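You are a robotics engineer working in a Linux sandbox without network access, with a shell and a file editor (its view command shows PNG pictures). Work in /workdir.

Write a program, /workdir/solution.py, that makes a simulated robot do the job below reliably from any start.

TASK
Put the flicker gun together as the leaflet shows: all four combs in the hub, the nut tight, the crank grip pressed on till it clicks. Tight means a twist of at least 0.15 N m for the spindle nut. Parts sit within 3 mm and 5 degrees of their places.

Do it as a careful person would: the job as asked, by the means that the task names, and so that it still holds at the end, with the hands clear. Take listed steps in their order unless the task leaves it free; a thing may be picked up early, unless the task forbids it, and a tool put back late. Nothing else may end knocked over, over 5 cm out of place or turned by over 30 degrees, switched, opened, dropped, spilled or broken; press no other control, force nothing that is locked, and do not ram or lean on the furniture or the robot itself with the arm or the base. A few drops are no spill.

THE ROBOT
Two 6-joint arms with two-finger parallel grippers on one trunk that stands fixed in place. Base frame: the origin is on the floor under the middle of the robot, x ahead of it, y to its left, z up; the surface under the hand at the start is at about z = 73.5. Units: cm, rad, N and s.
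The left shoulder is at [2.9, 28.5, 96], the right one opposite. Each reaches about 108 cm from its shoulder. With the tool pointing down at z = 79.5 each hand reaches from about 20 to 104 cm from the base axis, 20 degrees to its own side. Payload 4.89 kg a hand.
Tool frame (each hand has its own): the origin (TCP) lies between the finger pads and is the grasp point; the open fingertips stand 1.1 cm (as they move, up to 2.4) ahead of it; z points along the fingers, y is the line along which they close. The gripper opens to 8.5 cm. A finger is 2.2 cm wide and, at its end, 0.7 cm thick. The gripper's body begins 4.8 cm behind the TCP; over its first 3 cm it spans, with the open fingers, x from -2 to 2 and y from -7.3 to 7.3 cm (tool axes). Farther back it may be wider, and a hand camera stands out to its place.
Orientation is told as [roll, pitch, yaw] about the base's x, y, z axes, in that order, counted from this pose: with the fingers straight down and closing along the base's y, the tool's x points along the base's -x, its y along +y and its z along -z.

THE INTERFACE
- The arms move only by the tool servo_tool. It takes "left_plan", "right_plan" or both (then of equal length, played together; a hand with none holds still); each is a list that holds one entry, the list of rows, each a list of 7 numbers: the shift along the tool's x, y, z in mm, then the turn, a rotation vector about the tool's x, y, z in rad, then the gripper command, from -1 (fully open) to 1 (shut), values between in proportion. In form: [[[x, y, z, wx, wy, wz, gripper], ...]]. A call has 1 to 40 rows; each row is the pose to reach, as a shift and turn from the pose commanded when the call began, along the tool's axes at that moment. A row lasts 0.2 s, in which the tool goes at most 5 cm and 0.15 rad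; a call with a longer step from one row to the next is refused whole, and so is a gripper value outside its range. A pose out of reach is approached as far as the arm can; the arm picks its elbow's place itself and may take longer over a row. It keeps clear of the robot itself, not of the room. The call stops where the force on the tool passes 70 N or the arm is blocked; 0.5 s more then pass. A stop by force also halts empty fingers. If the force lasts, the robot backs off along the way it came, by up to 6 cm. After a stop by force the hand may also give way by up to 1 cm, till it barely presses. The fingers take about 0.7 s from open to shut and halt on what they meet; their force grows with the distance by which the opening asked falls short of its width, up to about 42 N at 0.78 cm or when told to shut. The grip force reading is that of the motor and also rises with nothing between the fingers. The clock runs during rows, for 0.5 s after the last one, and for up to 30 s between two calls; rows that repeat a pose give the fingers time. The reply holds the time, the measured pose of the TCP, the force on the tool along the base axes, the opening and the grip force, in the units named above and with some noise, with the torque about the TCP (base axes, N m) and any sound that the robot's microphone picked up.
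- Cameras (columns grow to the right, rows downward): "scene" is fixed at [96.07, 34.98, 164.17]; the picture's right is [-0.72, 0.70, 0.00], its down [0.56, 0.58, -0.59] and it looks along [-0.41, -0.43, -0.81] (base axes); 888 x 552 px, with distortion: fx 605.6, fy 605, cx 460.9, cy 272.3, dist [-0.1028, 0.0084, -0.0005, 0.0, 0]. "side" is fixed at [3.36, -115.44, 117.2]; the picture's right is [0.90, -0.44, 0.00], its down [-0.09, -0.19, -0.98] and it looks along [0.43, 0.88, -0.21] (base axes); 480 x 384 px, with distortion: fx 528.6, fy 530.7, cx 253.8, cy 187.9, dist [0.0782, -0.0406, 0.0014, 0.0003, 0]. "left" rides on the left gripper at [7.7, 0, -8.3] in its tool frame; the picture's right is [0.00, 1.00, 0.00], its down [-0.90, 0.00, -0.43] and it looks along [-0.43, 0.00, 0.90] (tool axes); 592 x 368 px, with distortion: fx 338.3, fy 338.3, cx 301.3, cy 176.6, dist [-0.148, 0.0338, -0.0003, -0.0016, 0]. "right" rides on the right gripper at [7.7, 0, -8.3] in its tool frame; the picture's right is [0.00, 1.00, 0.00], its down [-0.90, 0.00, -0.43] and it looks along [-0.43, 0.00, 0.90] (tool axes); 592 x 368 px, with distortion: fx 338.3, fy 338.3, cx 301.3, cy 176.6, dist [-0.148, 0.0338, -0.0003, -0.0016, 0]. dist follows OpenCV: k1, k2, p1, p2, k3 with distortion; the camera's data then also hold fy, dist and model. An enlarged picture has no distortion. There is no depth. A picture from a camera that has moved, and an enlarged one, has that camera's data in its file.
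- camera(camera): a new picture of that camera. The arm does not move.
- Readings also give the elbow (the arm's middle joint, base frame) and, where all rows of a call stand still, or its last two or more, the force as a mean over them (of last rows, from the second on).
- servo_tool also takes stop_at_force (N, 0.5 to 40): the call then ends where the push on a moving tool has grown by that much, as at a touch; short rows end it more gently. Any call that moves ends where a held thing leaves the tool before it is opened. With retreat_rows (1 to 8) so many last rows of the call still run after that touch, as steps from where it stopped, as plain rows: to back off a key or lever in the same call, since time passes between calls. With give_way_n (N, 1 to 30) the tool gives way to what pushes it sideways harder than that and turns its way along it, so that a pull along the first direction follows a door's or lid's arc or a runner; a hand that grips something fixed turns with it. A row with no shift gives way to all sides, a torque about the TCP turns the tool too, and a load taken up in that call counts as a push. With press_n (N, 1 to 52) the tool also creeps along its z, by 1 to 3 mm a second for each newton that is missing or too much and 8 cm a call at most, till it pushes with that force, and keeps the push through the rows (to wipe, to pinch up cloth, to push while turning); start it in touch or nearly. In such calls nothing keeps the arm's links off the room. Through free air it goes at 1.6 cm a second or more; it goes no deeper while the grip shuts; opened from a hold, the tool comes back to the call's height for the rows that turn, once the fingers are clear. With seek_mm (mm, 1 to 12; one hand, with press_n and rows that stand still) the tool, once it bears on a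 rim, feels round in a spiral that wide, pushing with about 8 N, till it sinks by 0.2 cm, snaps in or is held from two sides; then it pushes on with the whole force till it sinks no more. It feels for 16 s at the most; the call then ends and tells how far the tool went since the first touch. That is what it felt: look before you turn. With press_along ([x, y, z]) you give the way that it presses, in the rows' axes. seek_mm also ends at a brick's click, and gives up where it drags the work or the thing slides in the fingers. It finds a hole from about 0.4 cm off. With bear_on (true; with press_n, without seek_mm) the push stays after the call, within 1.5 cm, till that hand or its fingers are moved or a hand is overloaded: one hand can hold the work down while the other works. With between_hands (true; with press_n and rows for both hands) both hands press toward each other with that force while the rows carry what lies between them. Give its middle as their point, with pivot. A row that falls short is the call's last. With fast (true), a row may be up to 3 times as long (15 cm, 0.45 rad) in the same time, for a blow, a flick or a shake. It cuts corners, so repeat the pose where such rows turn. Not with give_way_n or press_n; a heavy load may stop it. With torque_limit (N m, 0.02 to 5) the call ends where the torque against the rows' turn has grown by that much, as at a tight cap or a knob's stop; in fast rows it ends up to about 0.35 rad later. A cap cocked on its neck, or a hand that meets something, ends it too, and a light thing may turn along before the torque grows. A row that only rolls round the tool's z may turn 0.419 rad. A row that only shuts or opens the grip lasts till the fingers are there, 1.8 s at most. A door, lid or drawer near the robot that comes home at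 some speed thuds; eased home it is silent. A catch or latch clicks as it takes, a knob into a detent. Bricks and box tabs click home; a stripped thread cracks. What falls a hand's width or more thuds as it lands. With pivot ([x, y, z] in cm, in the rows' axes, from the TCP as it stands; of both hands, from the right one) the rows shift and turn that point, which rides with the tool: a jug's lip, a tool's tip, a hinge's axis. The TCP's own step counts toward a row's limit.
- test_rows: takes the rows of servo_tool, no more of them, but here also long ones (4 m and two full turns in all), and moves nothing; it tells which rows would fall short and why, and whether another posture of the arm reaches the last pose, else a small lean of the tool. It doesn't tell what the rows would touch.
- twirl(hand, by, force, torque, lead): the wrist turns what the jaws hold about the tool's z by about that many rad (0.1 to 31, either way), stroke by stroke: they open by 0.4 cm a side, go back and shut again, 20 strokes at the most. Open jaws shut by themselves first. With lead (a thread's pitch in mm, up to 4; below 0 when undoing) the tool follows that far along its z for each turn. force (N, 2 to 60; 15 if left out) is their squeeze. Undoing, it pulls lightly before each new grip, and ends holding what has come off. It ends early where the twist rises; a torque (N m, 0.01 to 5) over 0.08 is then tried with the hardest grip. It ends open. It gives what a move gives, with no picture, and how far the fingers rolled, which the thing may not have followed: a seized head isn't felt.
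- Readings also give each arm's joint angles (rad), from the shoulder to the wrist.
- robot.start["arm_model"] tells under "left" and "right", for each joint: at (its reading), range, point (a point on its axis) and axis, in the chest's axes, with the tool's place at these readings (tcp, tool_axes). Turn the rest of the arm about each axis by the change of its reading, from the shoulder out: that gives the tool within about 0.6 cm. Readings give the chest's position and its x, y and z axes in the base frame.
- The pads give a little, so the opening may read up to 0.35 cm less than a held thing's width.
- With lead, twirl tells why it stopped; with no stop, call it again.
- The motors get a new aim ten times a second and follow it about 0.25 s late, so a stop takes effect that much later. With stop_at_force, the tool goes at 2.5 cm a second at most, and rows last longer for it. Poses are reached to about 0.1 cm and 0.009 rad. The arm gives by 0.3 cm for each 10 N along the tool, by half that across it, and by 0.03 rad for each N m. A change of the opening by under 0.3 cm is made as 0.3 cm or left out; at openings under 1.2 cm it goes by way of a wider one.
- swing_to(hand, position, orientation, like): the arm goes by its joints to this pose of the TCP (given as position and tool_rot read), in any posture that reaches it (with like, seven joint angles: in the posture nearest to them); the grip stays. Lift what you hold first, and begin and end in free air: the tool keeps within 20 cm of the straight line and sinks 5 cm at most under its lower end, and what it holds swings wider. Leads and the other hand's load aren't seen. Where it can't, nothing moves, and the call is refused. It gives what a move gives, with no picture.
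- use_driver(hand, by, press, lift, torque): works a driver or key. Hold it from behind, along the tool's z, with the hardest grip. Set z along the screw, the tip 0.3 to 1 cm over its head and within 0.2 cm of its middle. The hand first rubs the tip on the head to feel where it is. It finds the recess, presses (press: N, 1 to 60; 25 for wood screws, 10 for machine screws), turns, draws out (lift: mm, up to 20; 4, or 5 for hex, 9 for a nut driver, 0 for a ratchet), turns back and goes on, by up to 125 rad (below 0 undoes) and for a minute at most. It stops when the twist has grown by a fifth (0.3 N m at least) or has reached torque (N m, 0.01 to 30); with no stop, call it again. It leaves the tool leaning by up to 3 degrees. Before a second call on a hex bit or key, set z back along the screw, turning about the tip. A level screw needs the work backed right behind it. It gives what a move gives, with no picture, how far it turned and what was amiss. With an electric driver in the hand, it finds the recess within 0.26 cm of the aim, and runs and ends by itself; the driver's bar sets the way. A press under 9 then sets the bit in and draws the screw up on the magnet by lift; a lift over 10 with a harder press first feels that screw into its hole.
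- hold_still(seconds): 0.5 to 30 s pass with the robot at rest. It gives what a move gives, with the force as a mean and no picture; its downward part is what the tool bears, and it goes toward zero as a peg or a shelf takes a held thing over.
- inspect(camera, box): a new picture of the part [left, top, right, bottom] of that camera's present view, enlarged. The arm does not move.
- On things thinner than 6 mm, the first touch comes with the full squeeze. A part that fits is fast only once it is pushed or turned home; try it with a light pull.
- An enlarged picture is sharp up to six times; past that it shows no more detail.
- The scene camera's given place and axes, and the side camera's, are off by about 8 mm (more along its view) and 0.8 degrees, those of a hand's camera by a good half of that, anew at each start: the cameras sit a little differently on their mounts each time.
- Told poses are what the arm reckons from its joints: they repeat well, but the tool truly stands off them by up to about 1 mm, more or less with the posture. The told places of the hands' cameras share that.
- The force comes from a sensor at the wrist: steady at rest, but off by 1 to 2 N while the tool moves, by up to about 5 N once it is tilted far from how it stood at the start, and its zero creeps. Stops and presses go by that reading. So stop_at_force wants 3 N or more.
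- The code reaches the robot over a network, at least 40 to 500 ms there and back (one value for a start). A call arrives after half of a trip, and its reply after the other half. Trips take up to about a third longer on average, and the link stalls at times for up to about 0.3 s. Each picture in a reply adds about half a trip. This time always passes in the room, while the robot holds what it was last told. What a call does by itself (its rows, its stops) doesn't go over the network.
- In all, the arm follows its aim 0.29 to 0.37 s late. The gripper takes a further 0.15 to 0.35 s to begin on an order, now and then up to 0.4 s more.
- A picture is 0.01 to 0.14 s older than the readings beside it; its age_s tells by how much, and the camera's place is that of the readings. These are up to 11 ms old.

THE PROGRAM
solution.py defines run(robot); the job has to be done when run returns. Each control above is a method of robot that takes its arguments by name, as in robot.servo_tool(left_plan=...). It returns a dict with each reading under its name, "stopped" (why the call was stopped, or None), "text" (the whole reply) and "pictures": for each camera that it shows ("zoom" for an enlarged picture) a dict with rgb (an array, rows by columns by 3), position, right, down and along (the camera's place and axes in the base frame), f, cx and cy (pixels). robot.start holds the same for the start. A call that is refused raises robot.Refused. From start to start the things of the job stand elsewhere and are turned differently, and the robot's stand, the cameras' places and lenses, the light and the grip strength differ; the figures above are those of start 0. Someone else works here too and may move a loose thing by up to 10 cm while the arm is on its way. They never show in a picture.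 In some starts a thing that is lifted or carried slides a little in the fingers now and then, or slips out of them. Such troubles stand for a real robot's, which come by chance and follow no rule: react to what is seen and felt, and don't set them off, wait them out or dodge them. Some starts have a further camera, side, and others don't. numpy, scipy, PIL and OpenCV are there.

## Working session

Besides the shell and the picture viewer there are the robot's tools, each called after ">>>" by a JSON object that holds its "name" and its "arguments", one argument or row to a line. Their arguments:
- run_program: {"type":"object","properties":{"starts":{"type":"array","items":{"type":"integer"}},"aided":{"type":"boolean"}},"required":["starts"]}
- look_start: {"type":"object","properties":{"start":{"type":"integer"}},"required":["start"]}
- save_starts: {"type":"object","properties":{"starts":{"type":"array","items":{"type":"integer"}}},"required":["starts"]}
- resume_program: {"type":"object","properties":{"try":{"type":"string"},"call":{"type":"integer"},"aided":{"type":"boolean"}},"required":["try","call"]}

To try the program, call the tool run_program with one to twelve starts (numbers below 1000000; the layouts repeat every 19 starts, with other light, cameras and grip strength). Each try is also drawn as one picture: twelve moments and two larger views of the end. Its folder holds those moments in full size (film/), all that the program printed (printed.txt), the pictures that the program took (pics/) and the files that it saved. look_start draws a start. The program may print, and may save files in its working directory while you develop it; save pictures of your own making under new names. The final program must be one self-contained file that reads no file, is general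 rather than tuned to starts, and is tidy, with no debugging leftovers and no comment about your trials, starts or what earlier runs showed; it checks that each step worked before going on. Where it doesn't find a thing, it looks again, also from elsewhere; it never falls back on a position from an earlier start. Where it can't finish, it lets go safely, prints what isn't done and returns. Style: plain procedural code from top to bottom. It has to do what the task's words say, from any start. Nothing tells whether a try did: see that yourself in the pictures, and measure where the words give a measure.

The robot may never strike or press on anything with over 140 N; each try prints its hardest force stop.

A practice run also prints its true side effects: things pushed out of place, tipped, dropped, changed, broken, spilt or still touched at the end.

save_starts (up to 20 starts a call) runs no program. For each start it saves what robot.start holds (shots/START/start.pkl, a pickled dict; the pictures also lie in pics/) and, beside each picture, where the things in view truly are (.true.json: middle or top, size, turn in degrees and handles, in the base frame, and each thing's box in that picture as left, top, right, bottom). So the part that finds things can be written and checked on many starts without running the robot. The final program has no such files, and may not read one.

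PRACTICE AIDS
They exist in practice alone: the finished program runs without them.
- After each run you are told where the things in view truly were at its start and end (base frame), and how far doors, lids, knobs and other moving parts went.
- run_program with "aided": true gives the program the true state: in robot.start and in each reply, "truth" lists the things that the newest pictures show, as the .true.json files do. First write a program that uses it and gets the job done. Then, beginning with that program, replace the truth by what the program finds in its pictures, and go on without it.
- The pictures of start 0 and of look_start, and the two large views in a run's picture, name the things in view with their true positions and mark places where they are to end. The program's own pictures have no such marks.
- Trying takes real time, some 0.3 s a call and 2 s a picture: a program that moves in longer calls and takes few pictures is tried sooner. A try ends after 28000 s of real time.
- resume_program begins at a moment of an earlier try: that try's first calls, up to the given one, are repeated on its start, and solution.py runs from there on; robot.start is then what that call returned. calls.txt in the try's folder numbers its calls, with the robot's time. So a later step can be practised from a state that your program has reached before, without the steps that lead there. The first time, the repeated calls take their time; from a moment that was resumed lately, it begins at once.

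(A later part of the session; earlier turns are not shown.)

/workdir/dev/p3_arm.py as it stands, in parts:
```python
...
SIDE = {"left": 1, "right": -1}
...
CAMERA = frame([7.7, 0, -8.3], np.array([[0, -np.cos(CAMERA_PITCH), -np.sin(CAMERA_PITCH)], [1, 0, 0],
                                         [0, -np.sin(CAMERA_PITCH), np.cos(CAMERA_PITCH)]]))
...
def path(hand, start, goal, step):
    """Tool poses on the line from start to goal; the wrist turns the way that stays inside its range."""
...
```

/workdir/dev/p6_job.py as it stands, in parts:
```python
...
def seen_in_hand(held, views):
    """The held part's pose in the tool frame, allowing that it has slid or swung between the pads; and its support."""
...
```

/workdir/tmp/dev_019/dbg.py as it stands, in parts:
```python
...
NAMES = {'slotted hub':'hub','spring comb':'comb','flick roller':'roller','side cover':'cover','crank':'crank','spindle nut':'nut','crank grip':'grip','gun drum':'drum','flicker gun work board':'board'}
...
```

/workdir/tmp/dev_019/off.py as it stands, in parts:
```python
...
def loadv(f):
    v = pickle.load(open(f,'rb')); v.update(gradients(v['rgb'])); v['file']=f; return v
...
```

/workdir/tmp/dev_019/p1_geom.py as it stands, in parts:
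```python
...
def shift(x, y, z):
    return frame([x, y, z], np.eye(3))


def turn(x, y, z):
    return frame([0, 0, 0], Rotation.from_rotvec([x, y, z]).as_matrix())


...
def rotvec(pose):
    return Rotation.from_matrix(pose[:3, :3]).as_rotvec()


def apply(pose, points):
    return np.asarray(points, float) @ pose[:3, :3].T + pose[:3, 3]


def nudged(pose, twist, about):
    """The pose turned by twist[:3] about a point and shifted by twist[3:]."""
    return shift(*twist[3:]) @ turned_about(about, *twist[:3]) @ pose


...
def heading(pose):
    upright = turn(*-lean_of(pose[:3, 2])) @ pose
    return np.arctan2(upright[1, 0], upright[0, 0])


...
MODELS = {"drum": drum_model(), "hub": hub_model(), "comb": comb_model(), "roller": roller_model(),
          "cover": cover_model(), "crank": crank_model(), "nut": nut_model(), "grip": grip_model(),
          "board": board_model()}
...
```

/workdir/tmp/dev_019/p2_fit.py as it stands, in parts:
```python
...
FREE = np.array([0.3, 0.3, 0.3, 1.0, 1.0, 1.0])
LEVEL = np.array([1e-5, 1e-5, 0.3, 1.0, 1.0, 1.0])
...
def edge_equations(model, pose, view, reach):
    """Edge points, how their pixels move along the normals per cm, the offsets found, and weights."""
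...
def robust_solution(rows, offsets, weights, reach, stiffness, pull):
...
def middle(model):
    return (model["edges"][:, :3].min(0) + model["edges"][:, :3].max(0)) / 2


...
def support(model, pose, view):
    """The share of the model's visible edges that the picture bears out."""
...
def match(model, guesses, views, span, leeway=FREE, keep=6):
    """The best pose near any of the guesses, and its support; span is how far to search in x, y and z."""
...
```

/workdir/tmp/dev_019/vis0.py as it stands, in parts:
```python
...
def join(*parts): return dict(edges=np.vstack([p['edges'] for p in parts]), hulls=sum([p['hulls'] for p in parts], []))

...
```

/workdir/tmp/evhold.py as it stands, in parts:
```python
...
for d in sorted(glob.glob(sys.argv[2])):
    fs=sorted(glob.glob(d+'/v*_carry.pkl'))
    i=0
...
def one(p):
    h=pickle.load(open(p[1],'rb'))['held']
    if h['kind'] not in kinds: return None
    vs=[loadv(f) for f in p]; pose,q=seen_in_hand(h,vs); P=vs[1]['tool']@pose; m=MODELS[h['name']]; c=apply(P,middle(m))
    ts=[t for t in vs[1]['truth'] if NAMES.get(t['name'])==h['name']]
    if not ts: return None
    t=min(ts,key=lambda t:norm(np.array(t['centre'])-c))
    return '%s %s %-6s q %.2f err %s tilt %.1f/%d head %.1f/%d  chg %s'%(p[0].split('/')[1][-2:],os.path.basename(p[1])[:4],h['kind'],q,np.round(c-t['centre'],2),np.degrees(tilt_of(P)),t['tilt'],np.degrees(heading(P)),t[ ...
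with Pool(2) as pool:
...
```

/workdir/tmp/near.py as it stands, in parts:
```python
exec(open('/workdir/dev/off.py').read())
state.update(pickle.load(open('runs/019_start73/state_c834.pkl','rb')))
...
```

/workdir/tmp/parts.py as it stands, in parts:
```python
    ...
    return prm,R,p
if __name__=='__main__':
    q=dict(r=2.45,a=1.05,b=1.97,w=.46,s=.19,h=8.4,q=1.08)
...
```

```bash
cd /workdir; sed -n '/== nut/,$p' runs/023_start74/log.txt | cut -c1-260 | head -60
```

```text
[966|796|c386] == nut
[966|796|c386]    plan direct left nut cost 2.2 grasp [0.00 -0.00 3.12] lean 0.0 0.0 head 166.2 | pick tilt 43 str 34.4 roll -0.78 | put tilt 0 str 58.6 roll -0.05 cpu 0.1
[981|803|c392]    take nut q 0.79 change [-0.08 -0.03 0.11] lean 0.3 -0.1 head -0.0 v115
[992|808|c396]    take nut q 0.80 change [0.07 0.04 -0.03] lean -0.0 0.1 head 0.0 v116
[999|811|c398]    lower False [43.97  6.28 76.45] F [-2.3 -1.7  1. ] w 4.22
[1003|816|c401]    > servo_tool ['stopped in row 4 (left hand): the held thing left the tool; the commanded pose is now the measured one'] 
[1005|816|c401] TROUBLE the held part slipped from the fingers < call<follow<travel<carry<put_on<place_part<install<assemble
[1052|843|c425]    find_gun gun q 0.69 change [-0.04 0.03 -0.02] lean 0.0 0.0 head -0.4 v121
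[1052|846|c425]    find_gun gun q 0.68 change [-0.05 0.03 -0.02] lean 0.0 0.0 head -0.4 v121
[1069|857|c429]    inspect_gun gun q 0.81 change [0.03 0.00 0.03] lean 0.0 0.0 head 0.6 v127
[1069|859|c429]    inspect_gun gun q 0.75 change [0.03 0.00 0.03] lean 0.0 0.0 head 0.6 v127
[1069|859|c429]      again hub q 0.00 [0.00 0.00 0.00] lean 0.0 -0.0 head 0.0 
[1069|860|c429]    measured nut q 0.20 [-0.00 -0.01 -0.01] lean 0.0 -0.0 head -0.0 [([46.0, 7.0, 74.5], -62.0, 15)]
[1069|860|c429]    survey board q 0.61 change [0.02 0.06 -0.00] lean -0.0 0.0 head -0.1 v125
[1087|870|c434]    search grip q 0.92 at [ 58.8 -25.4  76.9] centre [ 58.79 -25.4   75.85] tilt 81 true [([58.8, -25.4, 75.9], -51.0, 81)] v129
[1104|880|c441]    search nut q 0.81 at [46.   7.1 74.7] centre [46.05  6.99 74.47] tilt 14 true [([46.0, 7.0, 74.5], -62.0, 15)] v131
[1104|880|c441] surveyed board [65.05 10.88 74.48] lean 0.0 0.0 head -0.0 missing []
[1104|881|c441]    plan direct left nut cost 0.8 grasp [-0.00 0.00 3.12] lean -0.0 -0.0 head -32.3 | pick tilt 14 str 36.7 roll 0.05 | put tilt 0 str 58.5 roll 0.00 cpu 0.3
[1117|888|c447]    take nut q 0.76 change [0.02 0.01 0.07] lean 0.3 -0.4 head 0.0 v133
[1131|894|c451]    take nut q 0.81 change [-0.00 -0.02 0.02] lean 0.0 -0.2 head 0.0 v134
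[1143|900|c457]    lower False [45.51  6.92 76.83] F [-1.8 -0.2  0.8] w 4.16
[1154|913|c464]    hold q 0.73 [-0.16 0.09 -0.35] lean 0.7 1.2 head 0.0 w 2.5 believed [65.31 11.17 89.96] [([65.3, 11.1, 89.8], -38.0, 1)] v136 cpu 1
[1154|915|c465]    check_seat gun q 0.65 change [0.02 -0.04 -0.00] lean -0.0 0.0 head 0.0 v137
[1162|924|c467]    lower True [-0.01 0.00 0.66] lean -0.1 0.1 head -0.1 F [-1.  -0.1  0.6] w 2.5
[1162|1001|c468]    > twirl ['fingers rolled: 12.008', 'strokes: 5'] 
[1206|1089|c469]    > twirl ['fingers rolled: 12.008', 'strokes: 5'] 
[1258|1177|c470]    > twirl ['fingers rolled: 12.008', 'strokes: 5'] 
[1311|1230|c471]    > twirl ['fingers rolled: 2.618', 'strokes: 2', 'stopped: the grip shut on nothing'] 
[1341|1230|c471] TROUBLE the nut doesn't come tight: the grip shut on nothing < screw_on<place_part<install<assemble<run
[1388|1273|c495]    find_gun gun q 0.63 change [0.07 -0.02 -0.10] lean -0.0 -0.0 head -1.1 v145
[1388|1276|c495]    find_gun gun q 0.65 change [0.08 -0.02 -0.10] lean -0.0 -0.0 head -1.1 v145
[1410|1292|c500]    inspect_gun gun q 0.76 change [-0.08 0.10 0.10] lean -0.0 -0.0 head 0.9 v148
[1410|1293|c500]    inspect_gun gun q 0.81 change [-0.07 0.10 0.10] lean -0.0 0.0 head 0.9 v148
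[1410|1294|c500]      again hub q 0.00 [0.00 -0.00 0.00] lean 0.0 -0.0 head 0.0 
[1410|1295|c500]    measured nut q 0.85 [0.04 -0.01 -0.01] lean -0.0 0.2 head -0.0 [([65.5, 11.1, 87.6], -108.0, 0)]
[1410|1295|c500]    survey board q 0.59 change [-0.06 -0.04 -0.00] lean 0.0 0.0 head -0.1 v146
[1436|1311|c506]    search grip q 0.91 at [ 58.6 -24.9  76.9] centre [ 58.48 -24.96  75.88] tilt 80 true [([58.5, -25.0, 75.8], -51.0, 80)] v150
[1436|1311|c506] surveyed board [64.99 10.84 74.48] lean 0.0 0.0 head -0.1 missing []
[1436|1311|c506]    plan direct left nut cost 0.7 grasp [-0.00 0.00 2.87] lean -0.0 -0.0 head -10.0 | pick tilt 0 str 58.6 roll -0.12 | put tilt 0 str 58.5 roll -0.12 cpu 0.1
[1450|1320|c511]    take nut q 0.75 change [-0.01 0.01 0.04] lean 0.5 -0.5 head -0.0 v152
[1454|1323|c514]    take nut q 0.80 change [0.01 -0.01 -0.00] lean -0.1 0.2 head 0.0 v153
[1462|1329|c517]    lower False [65.52 11.04 89.8 ] F [-1.5  0.2  0.4] w 4.16
[1466|1340|c519]    lower True [0.01 -0.02 0.03] lean -0.0 0.3 head 0.0 F [-1.1  1.   0.9] w 2.62
[1466|1383|c520]    > twirl ['fingers rolled: 1.396', 'strokes: 3', 'stopped: the twist at the wrist rose to the torque asked for'] 
[1508|1400|c529]    inspect_gun gun q 0.79 change [0.01 0.00 0.01] lean 0.0 0.0 head -4.9 v155
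[1508|1401|c529]    inspect_gun gun q 0.84 change [0.02 0.00 0.01] lean -0.0 0.0 head -4.9 v155
[1508|1402|c529]      again hub q 0.00 [0.00 -0.00 -0.00] lean 0.0 -0.0 head -0.0 
[1508|1403|c529]    measured nut q 0.86 [0.03 0.01 -0.02] lean 0.0 0.2 head 0.0 [([65.5, 11.1, 87.6], 165.0, 0)]
[1508|1403|c529] == grip
[1508|1403|c529]    plan direct right grip cost 3.2 grasp [-1.07 0.03 4.40] lean -1.4 -56.7 head 178.6 | pick tilt 23 str 33.0 roll -0.63 | put tilt 57 str 71.5 roll 1.27 cpu 0.1
[1533|1420|c535]    inspect_gun gun q 0.84 change [0.02 0.06 -0.16] lean 0.0 0.0 head -1.0 v157
[1533|1421|c535]    inspect_gun gun q 0.76 change [0.02 0.06 -0.16] lean -0.0 -0.0 head -1.0 v157
[1533|1422|c535]      again hub q 0.00 [0.00 -0.00 -0.00] lean 0.0 -0.0 head -0.0 
[1550|1432|c541]    take grip q 0.85 change [0.05 -0.02 -0.06] lean -0.0 0.1 head -0.0 v159
[1559|1438|c545]    take grip q 0.83 change [0.02 -0.03 0.01] lean -0.1 0.1 head -0.0 v160
[1566|1442|c547]    lower False [ 57.05 -25.9   77.16] F [-1.   0.   1.8] w 4.74
[1580|1461|c554]    hold q 0.85 [0.08 -0.03 0.03] lean -0.1 -0.7 head 0.0 w 3.07 believed [71.6  10.77 92.33] [([71.6, 10.8, 92.3], -134.0, 1)] v162 cpu 1
[1580|1463|c555]    check_seat gun q 0.72 change [-0.05 0.00 0.00] lean -0.0 0.0 head -0.1 v163
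[1591|1475|c557]    lower True [0.04 0.00 0.17] lean -0.1 0.2 head 0.0 F [ 0.5 -0.7  0.9] w 3.07
[1594|1490|c559]    > servo_tool ['heard: snap'] 30
```

```bash
cd /workdir; grep -n "==" runs/023_start12/log.txt | cut -c1-60; grep -E "plan|TROUBLE|hold q|measured|square" runs/023_start12/log.txt | cut -c1-220 | head -70
```

```text
1:[0|1|c2] == hub
56:[559|369|c238] == comb
68:[638|442|c271] == comb
96:[810|628|c359] == comb
108:[883|705|c391] == comb
187:[1305|1259|c667] == roller
199:[1388|1355|c697] == cover
213:[1495|1455|c740] == crank
225:[1576|1551|c771] == nut
241:[1822|1985|c809] == grip
[104|61|c46]    measured hub q 0.18 [-0.02 -0.09 9.91] lean -0.9 0.3 head 3.1 [([51.6, -26.2, 78.6], -103.0, 0)]
[235|148|c104]    plan direct right hub cost 0.8 grasp [-0.00 0.00 8.81] lean -0.0 -0.0 head -65.3 | pick tilt 1 str 38.1 roll -0.13 | put tilt 0 str 60.4 roll -0.02 cpu 1.9
[270|169|c118]    > servo_tool ['heard: thud', 'stopped in row 8 (right hand): the held thing left the tool; the commanded pose is now the measured one'] 
[272|169|c118] TROUBLE the held part slipped from the fingers < call<follow<travel<carry<put_on<place_part<install<assemble
[327|205|c146]    measured hub q 0.13 [-0.01 0.01 0.00] lean 0.2 0.3 head 5.0 [([53.7, -21.1, 78.6], -112.0, 0)]
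[475|300|c205]    plan direct right hub cost 0.8 grasp [-0.00 0.00 8.81] lean -0.0 -0.0 head -67.0 | pick tilt 0 str 41.8 roll 0.16 | put tilt 0 str 60.4 roll 0.00 cpu 2.1
[518|331|c223]    hold q 0.83 [0.05 -0.02 -0.06] lean -0.1 0.3 head -0.2 w 5.08 believed [65.44 -4.13 93.68] [([65.4, -4.1, 93.8], -90.0, 0)] v082 cpu 3
[559|369|c238]    measured hub q 0.81 [-0.02 0.01 -0.01] lean -0.0 -0.1 head 0.3 [([65.5, -4.0, 78.9], -90.0, 0)]
[559|369|c238]    plan direct right comb cost 0.9 grasp [2.40 0.00 8.46] lean 0.0 -0.0 head 0.0 | pick tilt 3 str 58.1 roll 1.43 | put tilt 0 str 63.6 roll 0.38 cpu 0.3
[596|398|c254]    hold q 0.77 [0.02 0.22 -0.11] lean 0.5 -0.2 head -0.0 w 0.2 believed [69.21 -4.02 93.61] [([69.1, -4.1, 93.7], -1.0, 0)] v090 cpu 1
[638|439|c271]    measured comb q 0.67 [-0.03 0.02 0.00] lean -0.1 0.4 head -1.3 [([69.3, -4.0, 78.9], -1.0, 1)]
[638|442|c271]    plan direct right comb cost 0.9 grasp [2.40 0.00 8.46] lean 0.0 -0.0 head 0.0 | pick tilt 3 str 59.3 roll 1.61 | put tilt 0 str 62.6 roll -1.12 cpu 0.2
[695|485|c292]    hold q 0.48 [-0.77 -0.06 -1.37] lean -0.4 6.6 head -0.1 w 0.2 believed [65.55 -0.66 92.06] [([65.4, 0.1, 92.1], 89.0, 0)] v098 cpu 2
[775|587|c344]    hold q 0.71 [1.56 0.16 -0.03] lean 0.2 -10.2 head -0.0 w 0.2 believed [65.23  0.48 93.99] [([65.3, 0.6, 93.9], 90.0, 10)] v101 cpu 2
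[810|627|c359]    measured comb q 0.62 [-0.01 -0.05 0.01] lean -0.5 0.4 head 0.6 [([65.3, -0.3, 78.9], 92.0, 1)]
[810|628|c359]    plan direct right comb cost 1.0 grasp [2.40 0.00 8.46] lean 0.0 -0.0 head 0.0 | pick tilt 3 str 52.1 roll 1.60 | put tilt 0 str 58.3 roll 1.88 cpu 0.1
[846|657|c375]    hold q 0.76 [0.08 0.17 -0.10] lean 0.1 -0.7 head -0.0 w 0.2 believed [65.67 -7.96 93.63] [([65.4, -7.9, 93.7], -90.0, 0)] v109 cpu 1
[883|705|c391]    measured comb q 0.57 [-0.00 0.08 0.00] lean 0.4 0.0 head -1.8 [([65.5, -7.9, 78.9], -89.0, 1)]
[883|705|c391]    plan direct right comb cost 1.3 grasp [2.96 0.00 9.05] lean 0.0 -5.2 head 0.0 | pick tilt 2 str 50.8 roll 1.43 | put tilt 5 str 58.7 roll -2.76 cpu 0.1
[929|740|c411]    hold q 0.53 [0.34 0.27 -1.16] lean 0.6 -2.6 head -0.1 w 0.2 believed [61.67 -4.51 92.6 ] [([61.7, -4.2, 93.7], 180.0, 1)] v117 cpu 2
[1007|827|c465]    hold q 0.56 [-0.01 0.01 -0.04] lean -0.0 0.1 head 0.0 w 0.2 believed [61.72 -4.48 93.59] [([61.8, -4.2, 94.7], -180.0, 3)] v120 cpu 1
[1092|948|c522]    hold q 0.51 [0.13 0.00 -0.08] lean -0.1 -0.8 head -0.0 w 0.2 believed [61.64 -4.49 93.68] [([61.7, -4.2, 94.8], 180.0, 2)] v123 cpu 2
[1305|1259|c667]    measured comb q 0.70 [-0.02 -0.00 0.01] lean 0.2 0.2 head 1.4 [([62.1, -4.2, 78.9], -180.0, 1)]
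[1305|1261|c667]    plan direct right roller cost 0.2 grasp [-0.00 0.00 8.46] lean -0.0 -0.0 head -3.3 | pick tilt 0 str 40.1 roll -0.09 | put tilt 0 str 57.7 roll -1.02 cpu 2.0
[1349|1299|c684]    hold q 0.71 [0.01 0.04 -0.15] lean -0.5 0.5 head -0.0 w 1.8 believed [59.83 -0.61 93.55] [([59.9, -0.6, 93.7], -2.0, 1)] v131 cpu 1
[1388|1355|c697]    measured roller q 0.88 [-0.02 -0.02 0.00] lean -0.2 -0.4 head 0.0 [([59.6, -0.7, 78.9], -2.0, 0)]
[1388|1355|c697]    plan direct left cover cost 0.2 grasp [-0.00 -0.00 2.92] lean 0.0 -0.0 head 67.5 | pick tilt 0 str 49.9 roll 1.39 | put tilt 0 str 66.0 roll -1.62 cpu 0.1
[1456|1413|c724]    hold q 0.83 [-0.00 0.00 -0.07] lean 0.0 0.1 head -0.2 w 3.12 believed [64.19 -4.1  90.31] [([64.1, -4.1, 90.4], -91.0, 0)] v141 cpu 2
[1495|1455|c740]    measured cover q 0.90 [0.00 -0.01 -0.00] lean -0.3 0.1 head 0.0 [([64.2, -4.2, 84.1], -91.0, 0)]
[1495|1455|c740]    plan direct left crank cost 1.1 grasp [-0.00 0.00 3.31] lean 0.0 -0.0 head 0.0 | pick tilt 0 str 34.9 roll 1.64 | put tilt 0 str 66.4 roll -0.47 cpu 0.0
[1543|1501|c758]    hold q 0.52 [-0.00 -0.01 0.02] lean -0.1 0.6 head 0.0 w 2.48 believed [68.72 -4.14 90.64] [([68.7, -4.2, 90.7], -1.0, 0)] v149 cpu 2
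[1576|1551|c771]    measured crank q 0.52 [-0.02 0.08 0.04] lean 0.1 1.2 head 0.3 [([68.8, -4.1, 86.0], -1.0, 3)]
[1576|1552|c771]    plan direct left nut cost 0.6 grasp [-0.00 0.00 2.87] lean -0.0 -0.0 head -43.5 | pick tilt 2 str 35.9 roll 0.66 | put tilt 0 str 66.8 roll 0.02 cpu 0.2
[1621|1589|c790]    hold q 0.56 [-0.00 0.03 -0.04] lean 0.5 0.6 head 0.0 w 2.48 believed [65.8  -4.17 90.26] [([65.8, -4.2, 90.3], -52.0, 0)] v157 cpu 1
[1822|1985|c809]    measured nut q 0.80 [0.01 0.04 -0.02] lean -0.4 0.1 head 0.0 [([65.8, -4.1, 87.6], 166.0, 0)]
[1822|1985|c809]    plan direct right grip cost 3.2 grasp [-1.07 0.01 4.92] lean -0.5 -41.2 head -0.7 | pick tilt 38 str 55.7 roll -0.63 | put tilt 41 str 51.2 roll 0.10 cpu 0.1
[1894|2044|c834]    hold q 0.86 [0.32 0.13 -0.08] lean 0.4 -2.2 head -0.0 w 3.0 believed [72.14 -4.21 92.34] [([72.0, -4.3, 92.5], 37.0, 2)] v167 cpu 1
[1989|2195|c890]    measured grip q 0.77 [0.00 -0.01 -0.00] lean -0.3 -0.1 head 0.0 [([71.9, -4.2, 88.5], 37.0, 0)]
```

```bash
cd /workdir; cat > tmp/cal.py <<'EOF'
exec(open('/workdir/dev/off.py').read())
def cal(views, drum, mount, rounds, span=(2.5,2.5,0), reaches=(3,3,3,3,2)):
    model = MODELS['drum']
    for r in range(rounds):
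        views = [{**v, 'camera': v['tool'] @ mount} for v in views]
        seen = [match(model, [drum], [view], span, np.array([0.01, 0.01, 0.1, 1, 1, 1]))[0] for view in views]
        for reach in reaches:
            rows, offsets, weights = [], [], []
            for view, own in zip(views, seen):
                points, slopes, found, weight = edge_equations(model, own, view, reach)
                camera = view["tool"] @ mount
                change = view["camera"] @ inv(camera) @ drum @ inv(own)
                offsets.append(found - (slopes * (apply(change, points) - points)).sum(1))
                rows.append(np.c_[np.cross(points - drum[:3, 3], slopes), slopes,
                                  -np.cross(points - camera[:3, 3], slopes) @ camera[:3, :3], -slopes @ camera[:3, :3]])
                weights.append(weight)
            rows, offsets, weights = np.vstack(rows), np.concatenate(offsets), np.concatenate(weights)
            stiffness = 1 / np.r_[LEVEL, FREE] ** 2
            step = robust_solution(rows, offsets, weights, max(reach, np.abs(offsets).mean() * 5), stiffness, np.zeros(12))
            drum = nudged(drum, step[:6], drum[:3, 3])
            mount = mount @ shift(*step[9:]) @ turn(*step[6:9])
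    return drum, mount, [round(support(model, drum, {**v, 'camera': v['tool'] @ mount}),2) for v in views]
if __name__ == '__main__':
  for d in sys.argv[1:]:
    vs = [loadv(f) for f in sorted(glob.glob(d + '/v*_calibrate.pkl'))]
    for hand in SIDE:
        views = [v for v in vs if v['hand'] == hand][:4]
        for label_, m0, rounds in (('told1', views[0]['mount'], 1), ('told2', views[0]['mount'], 2), ('told3', views[0]['mount'], 3), ('nom2', CAMERA, 2)):
            drum, mount, s = cal(views, views[0]['drum'], m0, rounds); m = inv(CAMERA) @ mount
            print(d[-2:], hand[0], label_, m[:3,3].round(2), np.degrees(rotvec(m)).round(2), drum[:3,3].round(2), '%.1f' % np.degrees(heading(drum)), s, flush=True)
EOF
python3 tmp/cal.py runs/023_start12 runs/023_start6 > tmp/c1.txt & python3 tmp/cal.py runs/023_start73 runs/023_start79 > tmp/c2.txt; wait; cat tmp/c1.txt tmp/c2.txt
```

```text
12 l told1 [-0.21  0.57  0.26] [-0.09 -0.36 -0.1 ] [65.5  -3.98 74.33] 0.2 [0.84, 0.85, 0.85, 0.89]
12 l told2 [-0.2   0.56  0.26] [-0.1  -0.38 -0.09] [65.5  -3.98 74.32] 0.2 [0.84, 0.85, 0.85, 0.89]
12 l told3 [-0.19  0.56  0.27] [-0.11 -0.39 -0.08] [65.5  -3.98 74.32] 0.2 [0.84, 0.85, 0.85, 0.89]
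12 l nom2 [-0.2   0.56  0.26] [-0.11 -0.38 -0.09] [65.5  -3.98 74.32] 0.2 [0.84, 0.85, 0.85, 0.89]
12 r told1 [ 0.16  0.52 -1.03] [-0.02  0.06  1.45] [65.5  -4.11 74.32] -1.7 [0.86, 0.88, 0.9, 0.88]
12 r told2 [ 0.1   0.52 -1.02] [0.   0.17 1.25] [65.5  -4.1  74.32] -1.5 [0.86, 0.87, 0.9, 0.88]
12 r told3 [ 0.1   0.53 -1.02] [0.   0.18 1.24] [65.5  -4.1  74.32] -1.5 [0.86, 0.87, 0.9, 0.88]
12 r nom2 [ 0.1   0.52 -1.02] [0.   0.17 1.25] [65.5  -4.1  74.32] -1.5 [0.86, 0.87, 0.9, 0.88]
t6 l told1 [-0.25  0.01 -1.08] [-0.26  0.12 -1.28] [75.49  1.05 74.43] 1.1 [0.88, 0.9, 0.9, 0.88]
t6 l told2 [-0.23  0.01 -1.08] [-0.26  0.06 -1.16] [75.5   1.04 74.43] 0.9 [0.88, 0.9, 0.9, 0.88]
t6 l told3 [-0.23  0.01 -1.08] [-0.26  0.06 -1.16] [75.5   1.04 74.43] 0.9 [0.88, 0.9, 0.9, 0.88]
t6 l nom2 [-0.23  0.01 -1.08] [-0.26  0.06 -1.16] [75.5   1.04 74.43] 0.9 [0.88, 0.9, 0.9, 0.88]
t6 r told1 [-0.02  0.23  0.67] [-0.25  0.6  -0.26] [75.48  0.99 74.32] 0.5 [0.88, 0.87, 0.9, 0.91]
t6 r told2 [-0.03  0.23  0.67] [-0.25  0.64 -0.31] [75.48  0.99 74.31] 0.6 [0.88, 0.87, 0.9, 0.91]
t6 r told3 [-0.03  0.23  0.67] [-0.25  0.64 -0.31] [75.48  0.99 74.31] 0.6 [0.88, 0.87, 0.9, 0.91]
t6 r nom2 [-0.03  0.23  0.67] [-0.25  0.64 -0.31] [75.48  0.99 74.31] 0.6 [0.88, 0.87, 0.9, 0.91]
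73 l told1 [ 0.26 -0.16 -0.98] [0.04 0.07 0.85] [65.5 -4.  74.3] -0.4 [0.9, 0.9, 0.9, 0.91]
73 l told2 [ 0.22 -0.17 -0.98] [0.03 0.15 0.7 ] [65.5 -4.  74.3] -0.2 [0.9, 0.89, 0.9, 0.91]
73 l told3 [ 0.22 -0.17 -0.98] [0.03 0.15 0.7 ] [65.5 -4.  74.3] -0.2 [0.9, 0.89, 0.9, 0.91]
73 l nom2 [ 0.22 -0.17 -0.98] [0.03 0.15 0.71] [65.5 -4.  74.3] -0.2 [0.9, 0.89, 0.9, 0.91]
73 r told1 [-0.09 -0.28 -0.17] [ 0.13 -0.07  0.03] [65.44 -3.94 74.31] -0.3 [0.83, 0.84, 0.87, 0.86]
73 r told2 [-0.09 -0.28 -0.17] [ 0.14 -0.07  0.01] [65.44 -3.94 74.32] -0.3 [0.84, 0.84, 0.87, 0.87]
73 r told3 [-0.09 -0.28 -0.17] [ 0.14 -0.07  0.01] [65.44 -3.94 74.32] -0.3 [0.84, 0.84, 0.87, 0.87]
73 r nom2 [-0.09 -0.28 -0.17] [ 0.14 -0.07  0.01] [65.44 -3.94 74.32] -0.3 [0.84, 0.84, 0.87, 0.87]
79 l told1 [0.07 0.14 1.34] [ 0.15  0.22 -0.07] [65.52  1.02 74.51] 0.3 [0.9, 0.91, 0.91, 0.92]
79 l told2 [0.06 0.13 1.34] [ 0.13  0.25 -0.1 ] [65.52  1.02 74.52] 0.3 [0.9, 0.91, 0.91, 0.92]
79 l told3 [0.06 0.13 1.34] [ 0.14  0.25 -0.09] [65.52  1.02 74.52] 0.3 [0.9, 0.91, 0.91, 0.92]
79 l nom2 [0.06 0.13 1.34] [ 0.14  0.25 -0.09] [65.52  1.02 74.52] 0.3 [0.9, 0.91, 0.91, 0.92]
79 r told1 [ 0.6  -0.02  0.26] [-0.38 -0.31  0.58] [65.5   0.97 74.25] -0.6 [0.87, 0.85, 0.89, 0.87]
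79 r told2 [ 0.6  -0.02  0.26] [-0.39 -0.32  0.6 ] [65.5   0.97 74.25] -0.6 [0.87, 0.85, 0.89, 0.87]
79 r told3 [ 0.6  -0.02  0.26] [-0.39 -0.32  0.61] [65.5   0.97 74.25] -0.6 [0.87, 0.85, 0.89, 0.87]
79 r nom2 [ 0.6  -0.02  0.26] [-0.39 -0.32  0.6 ] [65.5   0.97 74.25] -0.6 [0.87, 0.85, 0.89, 0.87]
```

```bash
cd /workdir; cat > tmp/cal2.py <<'EOF'
src = open('/workdir/tmp/cal.py').read().split("if __name__")[0].replace("np.r_[LEVEL, FREE]", "np.r_[LEVEL, 0.3, 0.3, ZZ, 1, 1, 1]")
exec(src)
for d in sys.argv[1:]:
    vs = [loadv(f) for f in sorted(glob.glob(d + '/v*_calibrate.pkl'))]
    carry = sorted(glob.glob(d + '/v*_carry.pkl'))
    for hand in SIDE:
        views = [v for v in vs if v['hand'] == hand][:4]; mounts = []
        for ZZ in (0.3, 1e-6):
            drum, mount, s = cal(views, views[0]['drum'], CAMERA, 2); m = inv(CAMERA) @ mount; mounts.append(mount)
            print(d[-2:], hand[0], ZZ, m[:3,3].round(2), np.degrees(rotvec(m)).round(2), drum[:3,3].round(2), '%.1f' % np.degrees(heading(drum)), s, flush=True)
        for a, b in zip(carry[::2], carry[1::2]):
            va, vb = loadv(a), loadv(b)
            if va['hand'] != hand: continue
            held = va['held']; name = held['name']; out = []
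            for mount in [va['mount']] + mounts:
                pose, q = seen_in_hand(held, [{**v, 'camera': v['tool'] @ mount} for v in (va, vb)])
                c = apply(vb['tool'] @ pose, middle(MODELS[name]))
                t = min([t['centre'] for t in vb['truth'] if NAMES.get(t['name']) == name], key=lambda t: norm(c - t), default=c)
                out.append('q %.2f err %s' % (q, (c - t).round(2)))
            print('    ', name, os.path.basename(a)[:4], ' | '.join(out), flush=True)
EOF
python3 tmp/cal2.py runs/023_start12 > tmp/c1.txt & python3 tmp/cal2.py runs/023_start6 > tmp/c2.txt; wait; cat tmp/c1.txt tmp/c2.txt
```

```text
12 l 0.3 [-0.2   0.56  0.26] [-0.11 -0.38 -0.09] [65.5  -3.98 74.32] 0.2 [0.84, 0.85, 0.85, 0.89]
12 l 1e-06 [-0.18  0.56  0.26] [-0.1  -0.42  0.  ] [65.5  -3.98 74.32] 0.1 [0.84, 0.85, 0.85, 0.89]
     cover v140 q 0.83 err [ 0.09  0.   -0.09] | q 0.82 err [ 0.08  0.   -0.1 ] | q 0.82 err [ 0.08  0.01 -0.1 ]
     crank v148 q 0.52 err [ 0.02  0.06 -0.06] | q 0.52 err [ 0.03  0.07 -0.08] | q 0.52 err [ 0.02  0.07 -0.07]
     nut v156 q 0.56 err [-0.    0.03 -0.04] | q 0.56 err [ 0.    0.04 -0.05] | q 0.55 err [ 0.    0.05 -0.04]
12 r 0.3 [ 0.1   0.52 -1.02] [0.   0.17 1.25] [65.5  -4.1  74.32] -1.5 [0.86, 0.87, 0.9, 0.88]
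12 r 1e-06 [-0.12  0.58 -1.04] [ 0.1   0.66 -0.  ] [65.51 -4.08 74.32] -0.2 [0.86, 0.87, 0.9, 0.87]
     hub v081 q 0.83 err [ 0.04 -0.03 -0.12] | q 0.83 err [ 0.05 -0.04 -0.12] | q 0.83 err [ 0.09 -0.1  -0.09]
     comb v089 q 0.77 err [ 0.11  0.08 -0.09] | q 0.77 err [ 0.11  0.05 -0.08] | q 0.76 err [ 0.1  -0.07  0.  ]
     comb v097 q 0.48 err [ 0.15 -0.76 -0.04] | q 0.48 err [ 0.18 -0.76 -0.03] | q 0.67 err [ 0.08 -0.22 -0.4 ]
     comb v100 q 0.71 err [-0.07 -0.12  0.09] | q 0.71 err [-0.04 -0.12  0.1 ] | q 0.71 err [ 0.07 -0.13  0.15]
     comb v108 q 0.76 err [ 0.27 -0.06 -0.07] | q 0.75 err [ 0.25 -0.06 -0.06] | q 0.73 err [ 0.12 -0.05  0.02]
     comb v116 q 0.53 err [-0.03 -0.31 -1.1 ] | q 0.54 err [-0.05 -0.28 -1.14] | q 0.68 err [ 0.11 -0.14 -0.02]
     comb v119 q 0.56 err [-0.08 -0.28 -1.11] | q 0.56 err [-0.08 -0.25 -1.1 ] | q 0.55 err [-0.08 -0.12 -1.05]
     comb v122 q 0.51 err [-0.06 -0.29 -1.12] | q 0.46 err [-0.09 -0.25 -1.33] | q 0.53 err [-0.06 -0.12 -1.06]
     roller v130 q 0.71 err [-0.07 -0.01 -0.15] | q 0.70 err [-0.05 -0.01 -0.15] | q 0.69 err [ 0.02 -0.   -0.13]
     grip v166 q 0.86 err [ 0.14  0.09 -0.16] | q 0.88 err [ 0.14  0.07 -0.16] | q 0.88 err [ 0.17 -0.02 -0.13]
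t6 l 0.3 [-0.23  0.01 -1.08] [-0.26  0.06 -1.16] [75.5   1.04 74.43] 0.9 [0.88, 0.9, 0.9, 0.88]
t6 l 1e-06 [ 0.06  0.03 -1.09] [-0.23 -0.52 -0.  ] [75.52  1.01 74.43] -0.4 [0.88, 0.9, 0.9, 0.86]
     cover v096 q 0.80 err [ 0.13 -0.07 -0.  ] | q 0.80 err [ 0.12 -0.06  0.  ] | q 0.80 err [0.1  0.06 0.02]
     crank v104 q 0.73 err [-0.04  0.17 -0.05] | q 0.73 err [-0.04  0.15 -0.05] | q 0.73 err [-0.04 -0.01 -0.04]
     nut v112 q 0.69 err [ 0.02 -0.06  0.  ] | q 0.69 err [ 0.02 -0.05  0.01] | q 0.68 err [0.04 0.03 0.03]
t6 r 0.3 [-0.03  0.23  0.67] [-0.25  0.64 -0.31] [75.48  0.99 74.31] 0.6 [0.88, 0.87, 0.9, 0.91]
t6 r 1e-06 [0.02 0.21 0.68] [-0.27  0.52  0.  ] [75.48  0.98 74.31] 0.2 [0.88, 0.87, 0.9, 0.91]
     hub v043 q 0.82 err [-0.01 -0.   -0.11] | q 0.82 err [-0.   -0.01 -0.11] | q 0.83 err [-0.01  0.01 -0.12]
     comb v051 q 0.63 err [-0.01  0.02 -0.47] | q 0.63 err [-0.01  0.01 -0.46] | q 0.68 err [-0.01  0.03 -0.49]
     comb v059 q 0.77 err [ 0.03  0.06 -0.27] | q 0.78 err [ 0.02  0.06 -0.27] | q 0.79 err [-0.01  0.06 -0.29]
     comb v067 q 0.55 err [-0.08 -0.05 -0.41] | q 0.54 err [-0.09 -0.05 -0.41] | q 0.55 err [-0.06 -0.05 -0.42]
     comb v070 q 0.64 err [-0.05  0.1  -0.05] | q 0.64 err [-0.06  0.1  -0.05] | q 0.66 err [-0.03  0.09 -0.09]
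     comb v078 q 0.74 err [-0.15  0.09 -0.39] | q 0.25 err [ 0.03 -0.05  0.8 ] | q 0.75 err [-0.15  0.06 -0.4 ]
     roller v086 q 0.68 err [-0.03  0.01 -0.21] | q 0.68 err [-0.02  0.01 -0.21] | q 0.68 err [-0.04  0.01 -0.23]
     grip v122 q 0.82 err [ 0.    0.02 -0.12] | q 0.82 err [ 0.    0.01 -0.12] | q 0.83 err [-0.    0.03 -0.13]
```

```bash
cd /workdir; sed -i 's/for ZZ in (0.3, 1e-6)/for ZZ in (1e-6,)/' tmp/cal2.py; python3 tmp/cal2.py runs/023_start7[3-7] > tmp/c1.txt & python3 tmp/cal2.py runs/023_start7[89] runs/023_start8? > tmp/c2.txt; wait; cat tmp/c1.txt tmp/c2.txt | grep -v "^    " | cut -c1-90; python3 - <<'EOF'
import re, numpy as np
A=[];B=[]
for l in open('/workdir/tmp/c1.txt').readlines()+open('/workdir/tmp/c2.txt').readlines():
    m=re.findall(r'q (\S+) err \[(.*?)\]',l)
    if m:
        a,b=[[float(q)]+[float(x) for x in e.split()] for q,e in m]; A.append(a);B.append(b)
        if abs(a[0]-b[0])>0.04 or max(map(abs,b[1:3]))>0.15 or abs(b[3])>0.35: print(l.rstrip())
for X in (A,B):
    X=np.array(X); print(X[:,0].mean().round(3), np.sqrt((X[:,1:]**2).mean(0)).round(3))
EOF
```

```text
73 l 1e-06 [ 0.05 -0.18 -0.98] [ 0.    0.51 -0.  ] [65.5  -3.99 74.3 ] 0.6 [0.9, 0.89, 0.8
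73 r 1e-06 [-0.1  -0.27 -0.17] [ 0.14 -0.06  0.  ] [65.44 -3.94 74.32] -0.3 [0.84, 0.84, 0
74 l 1e-06 [-0.2   0.07 -0.23] [-0.18  0.15  0.  ] [65.49 11.01 74.47] 0.0 [0.91, 0.84, 0.
74 r 1e-06 [ 0.43 -0.33 -0.63] [-0.57  0.03  0.  ] [65.48 11.   74.35] 0.2 [0.89, 0.87, 0.
75 l 1e-06 [-0.46  0.4   0.23] [ 0.1  -0.34  0.  ] [75.52 10.98 74.4 ] 0.1 [0.88, 0.89, 0.
75 r 1e-06 [-0.32 -0.27  0.21] [ 0.15  0.08 -0.  ] [75.5  10.96 74.46] 0.4 [0.83, 0.85, 0.
76 l 1e-06 [-0.17  0.23 -0.26] [0.11 0.34 0.  ] [65.51 -3.98 74.34] 0.4 [0.92, 0.92, 0.91,
76 r 1e-06 [0.34 0.19 0.82] [ 0.06 -0.5  -0.  ] [65.49 -3.99 74.48] 0.4 [0.88, 0.87, 0.9, 
77 l 1e-06 [-0.25  0.22  0.59] [-0.12  0.18 -0.  ] [65.48 -4.04 74.39] 0.1 [0.89, 0.89, 0.
77 r 1e-06 [ 0.02 -0.43  0.28] [ 0.    0.02 -0.  ] [65.55 -4.04 74.36] 0.5 [0.9, 0.89, 0.9
78 l 1e-06 [ 0.1  -0.79  0.42] [0.05 0.47 0.  ] [65.48 11.01 74.42] 0.7 [0.88, 0.87, 0.86,
78 r 1e-06 [-0.07 -0.24 -0.61] [-0.13  0.56  0.  ] [65.59 11.04 74.36] 0.2 [0.88, 0.87, 0.
79 l 1e-06 [0.08 0.13 1.34] [ 0.14  0.21 -0.  ] [65.52  1.02 74.52] 0.2 [0.9, 0.91, 0.91, 
79 r 1e-06 [0.49 0.   0.25] [-0.33 -0.07  0.  ] [65.5   0.98 74.26] -0.0 [0.86, 0.84, 0.89
80 l 1e-06 [-0.08  0.03 -0.12] [-0.1  -0.39  0.  ] [80.54 11.01 74.35] -0.2 [0.91, 0.93, 0
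80 r 1e-06 [-0.03 -0.05 -0.06] [ 0.04 -0.36 -0.  ] [80.49 11.04 74.48] 0.2 [0.89, 0.91, 0.
81 l 1e-06 [-0.3   0.2  -0.06] [-0.35  0.19  0.  ] [75.47 -4.02 74.45] 0.1 [0.9, 0.93, 0.9
81 r 1e-06 [-0.16 -0.04  0.78] [-0.21  0.14 -0.  ] [75.44 -3.98 74.26] 0.5 [0.91, 0.91, 0.
82 l 1e-06 [ 0.1  -0.23  0.08] [ 0.18  0.58 -0.  ] [75.51  1.07 74.38] 0.2 [0.88, 0.89, 0.
82 r 1e-06 [ 0.08 -0.19  0.16] [-0.2  0.3 -0. ] [75.42  1.03 74.33] 0.8 [0.88, 0.87, 0.91,
     nut v135 q 0.73 err [0.01 0.07 0.16] | q 0.69 err [0.09 0.11 0.09]
     comb v075 q 0.77 err [ 0.07 -0.05 -0.19] | q 0.72 err [ 0.03 -0.05 -0.19]
     roller v135 q 0.72 err [-0.   -0.    0.01] | q 0.67 err [ 0.06  0.01 -0.  ]
0.747 [0.06  0.064 0.109]
0.746 [0.058 0.061 0.104]
```

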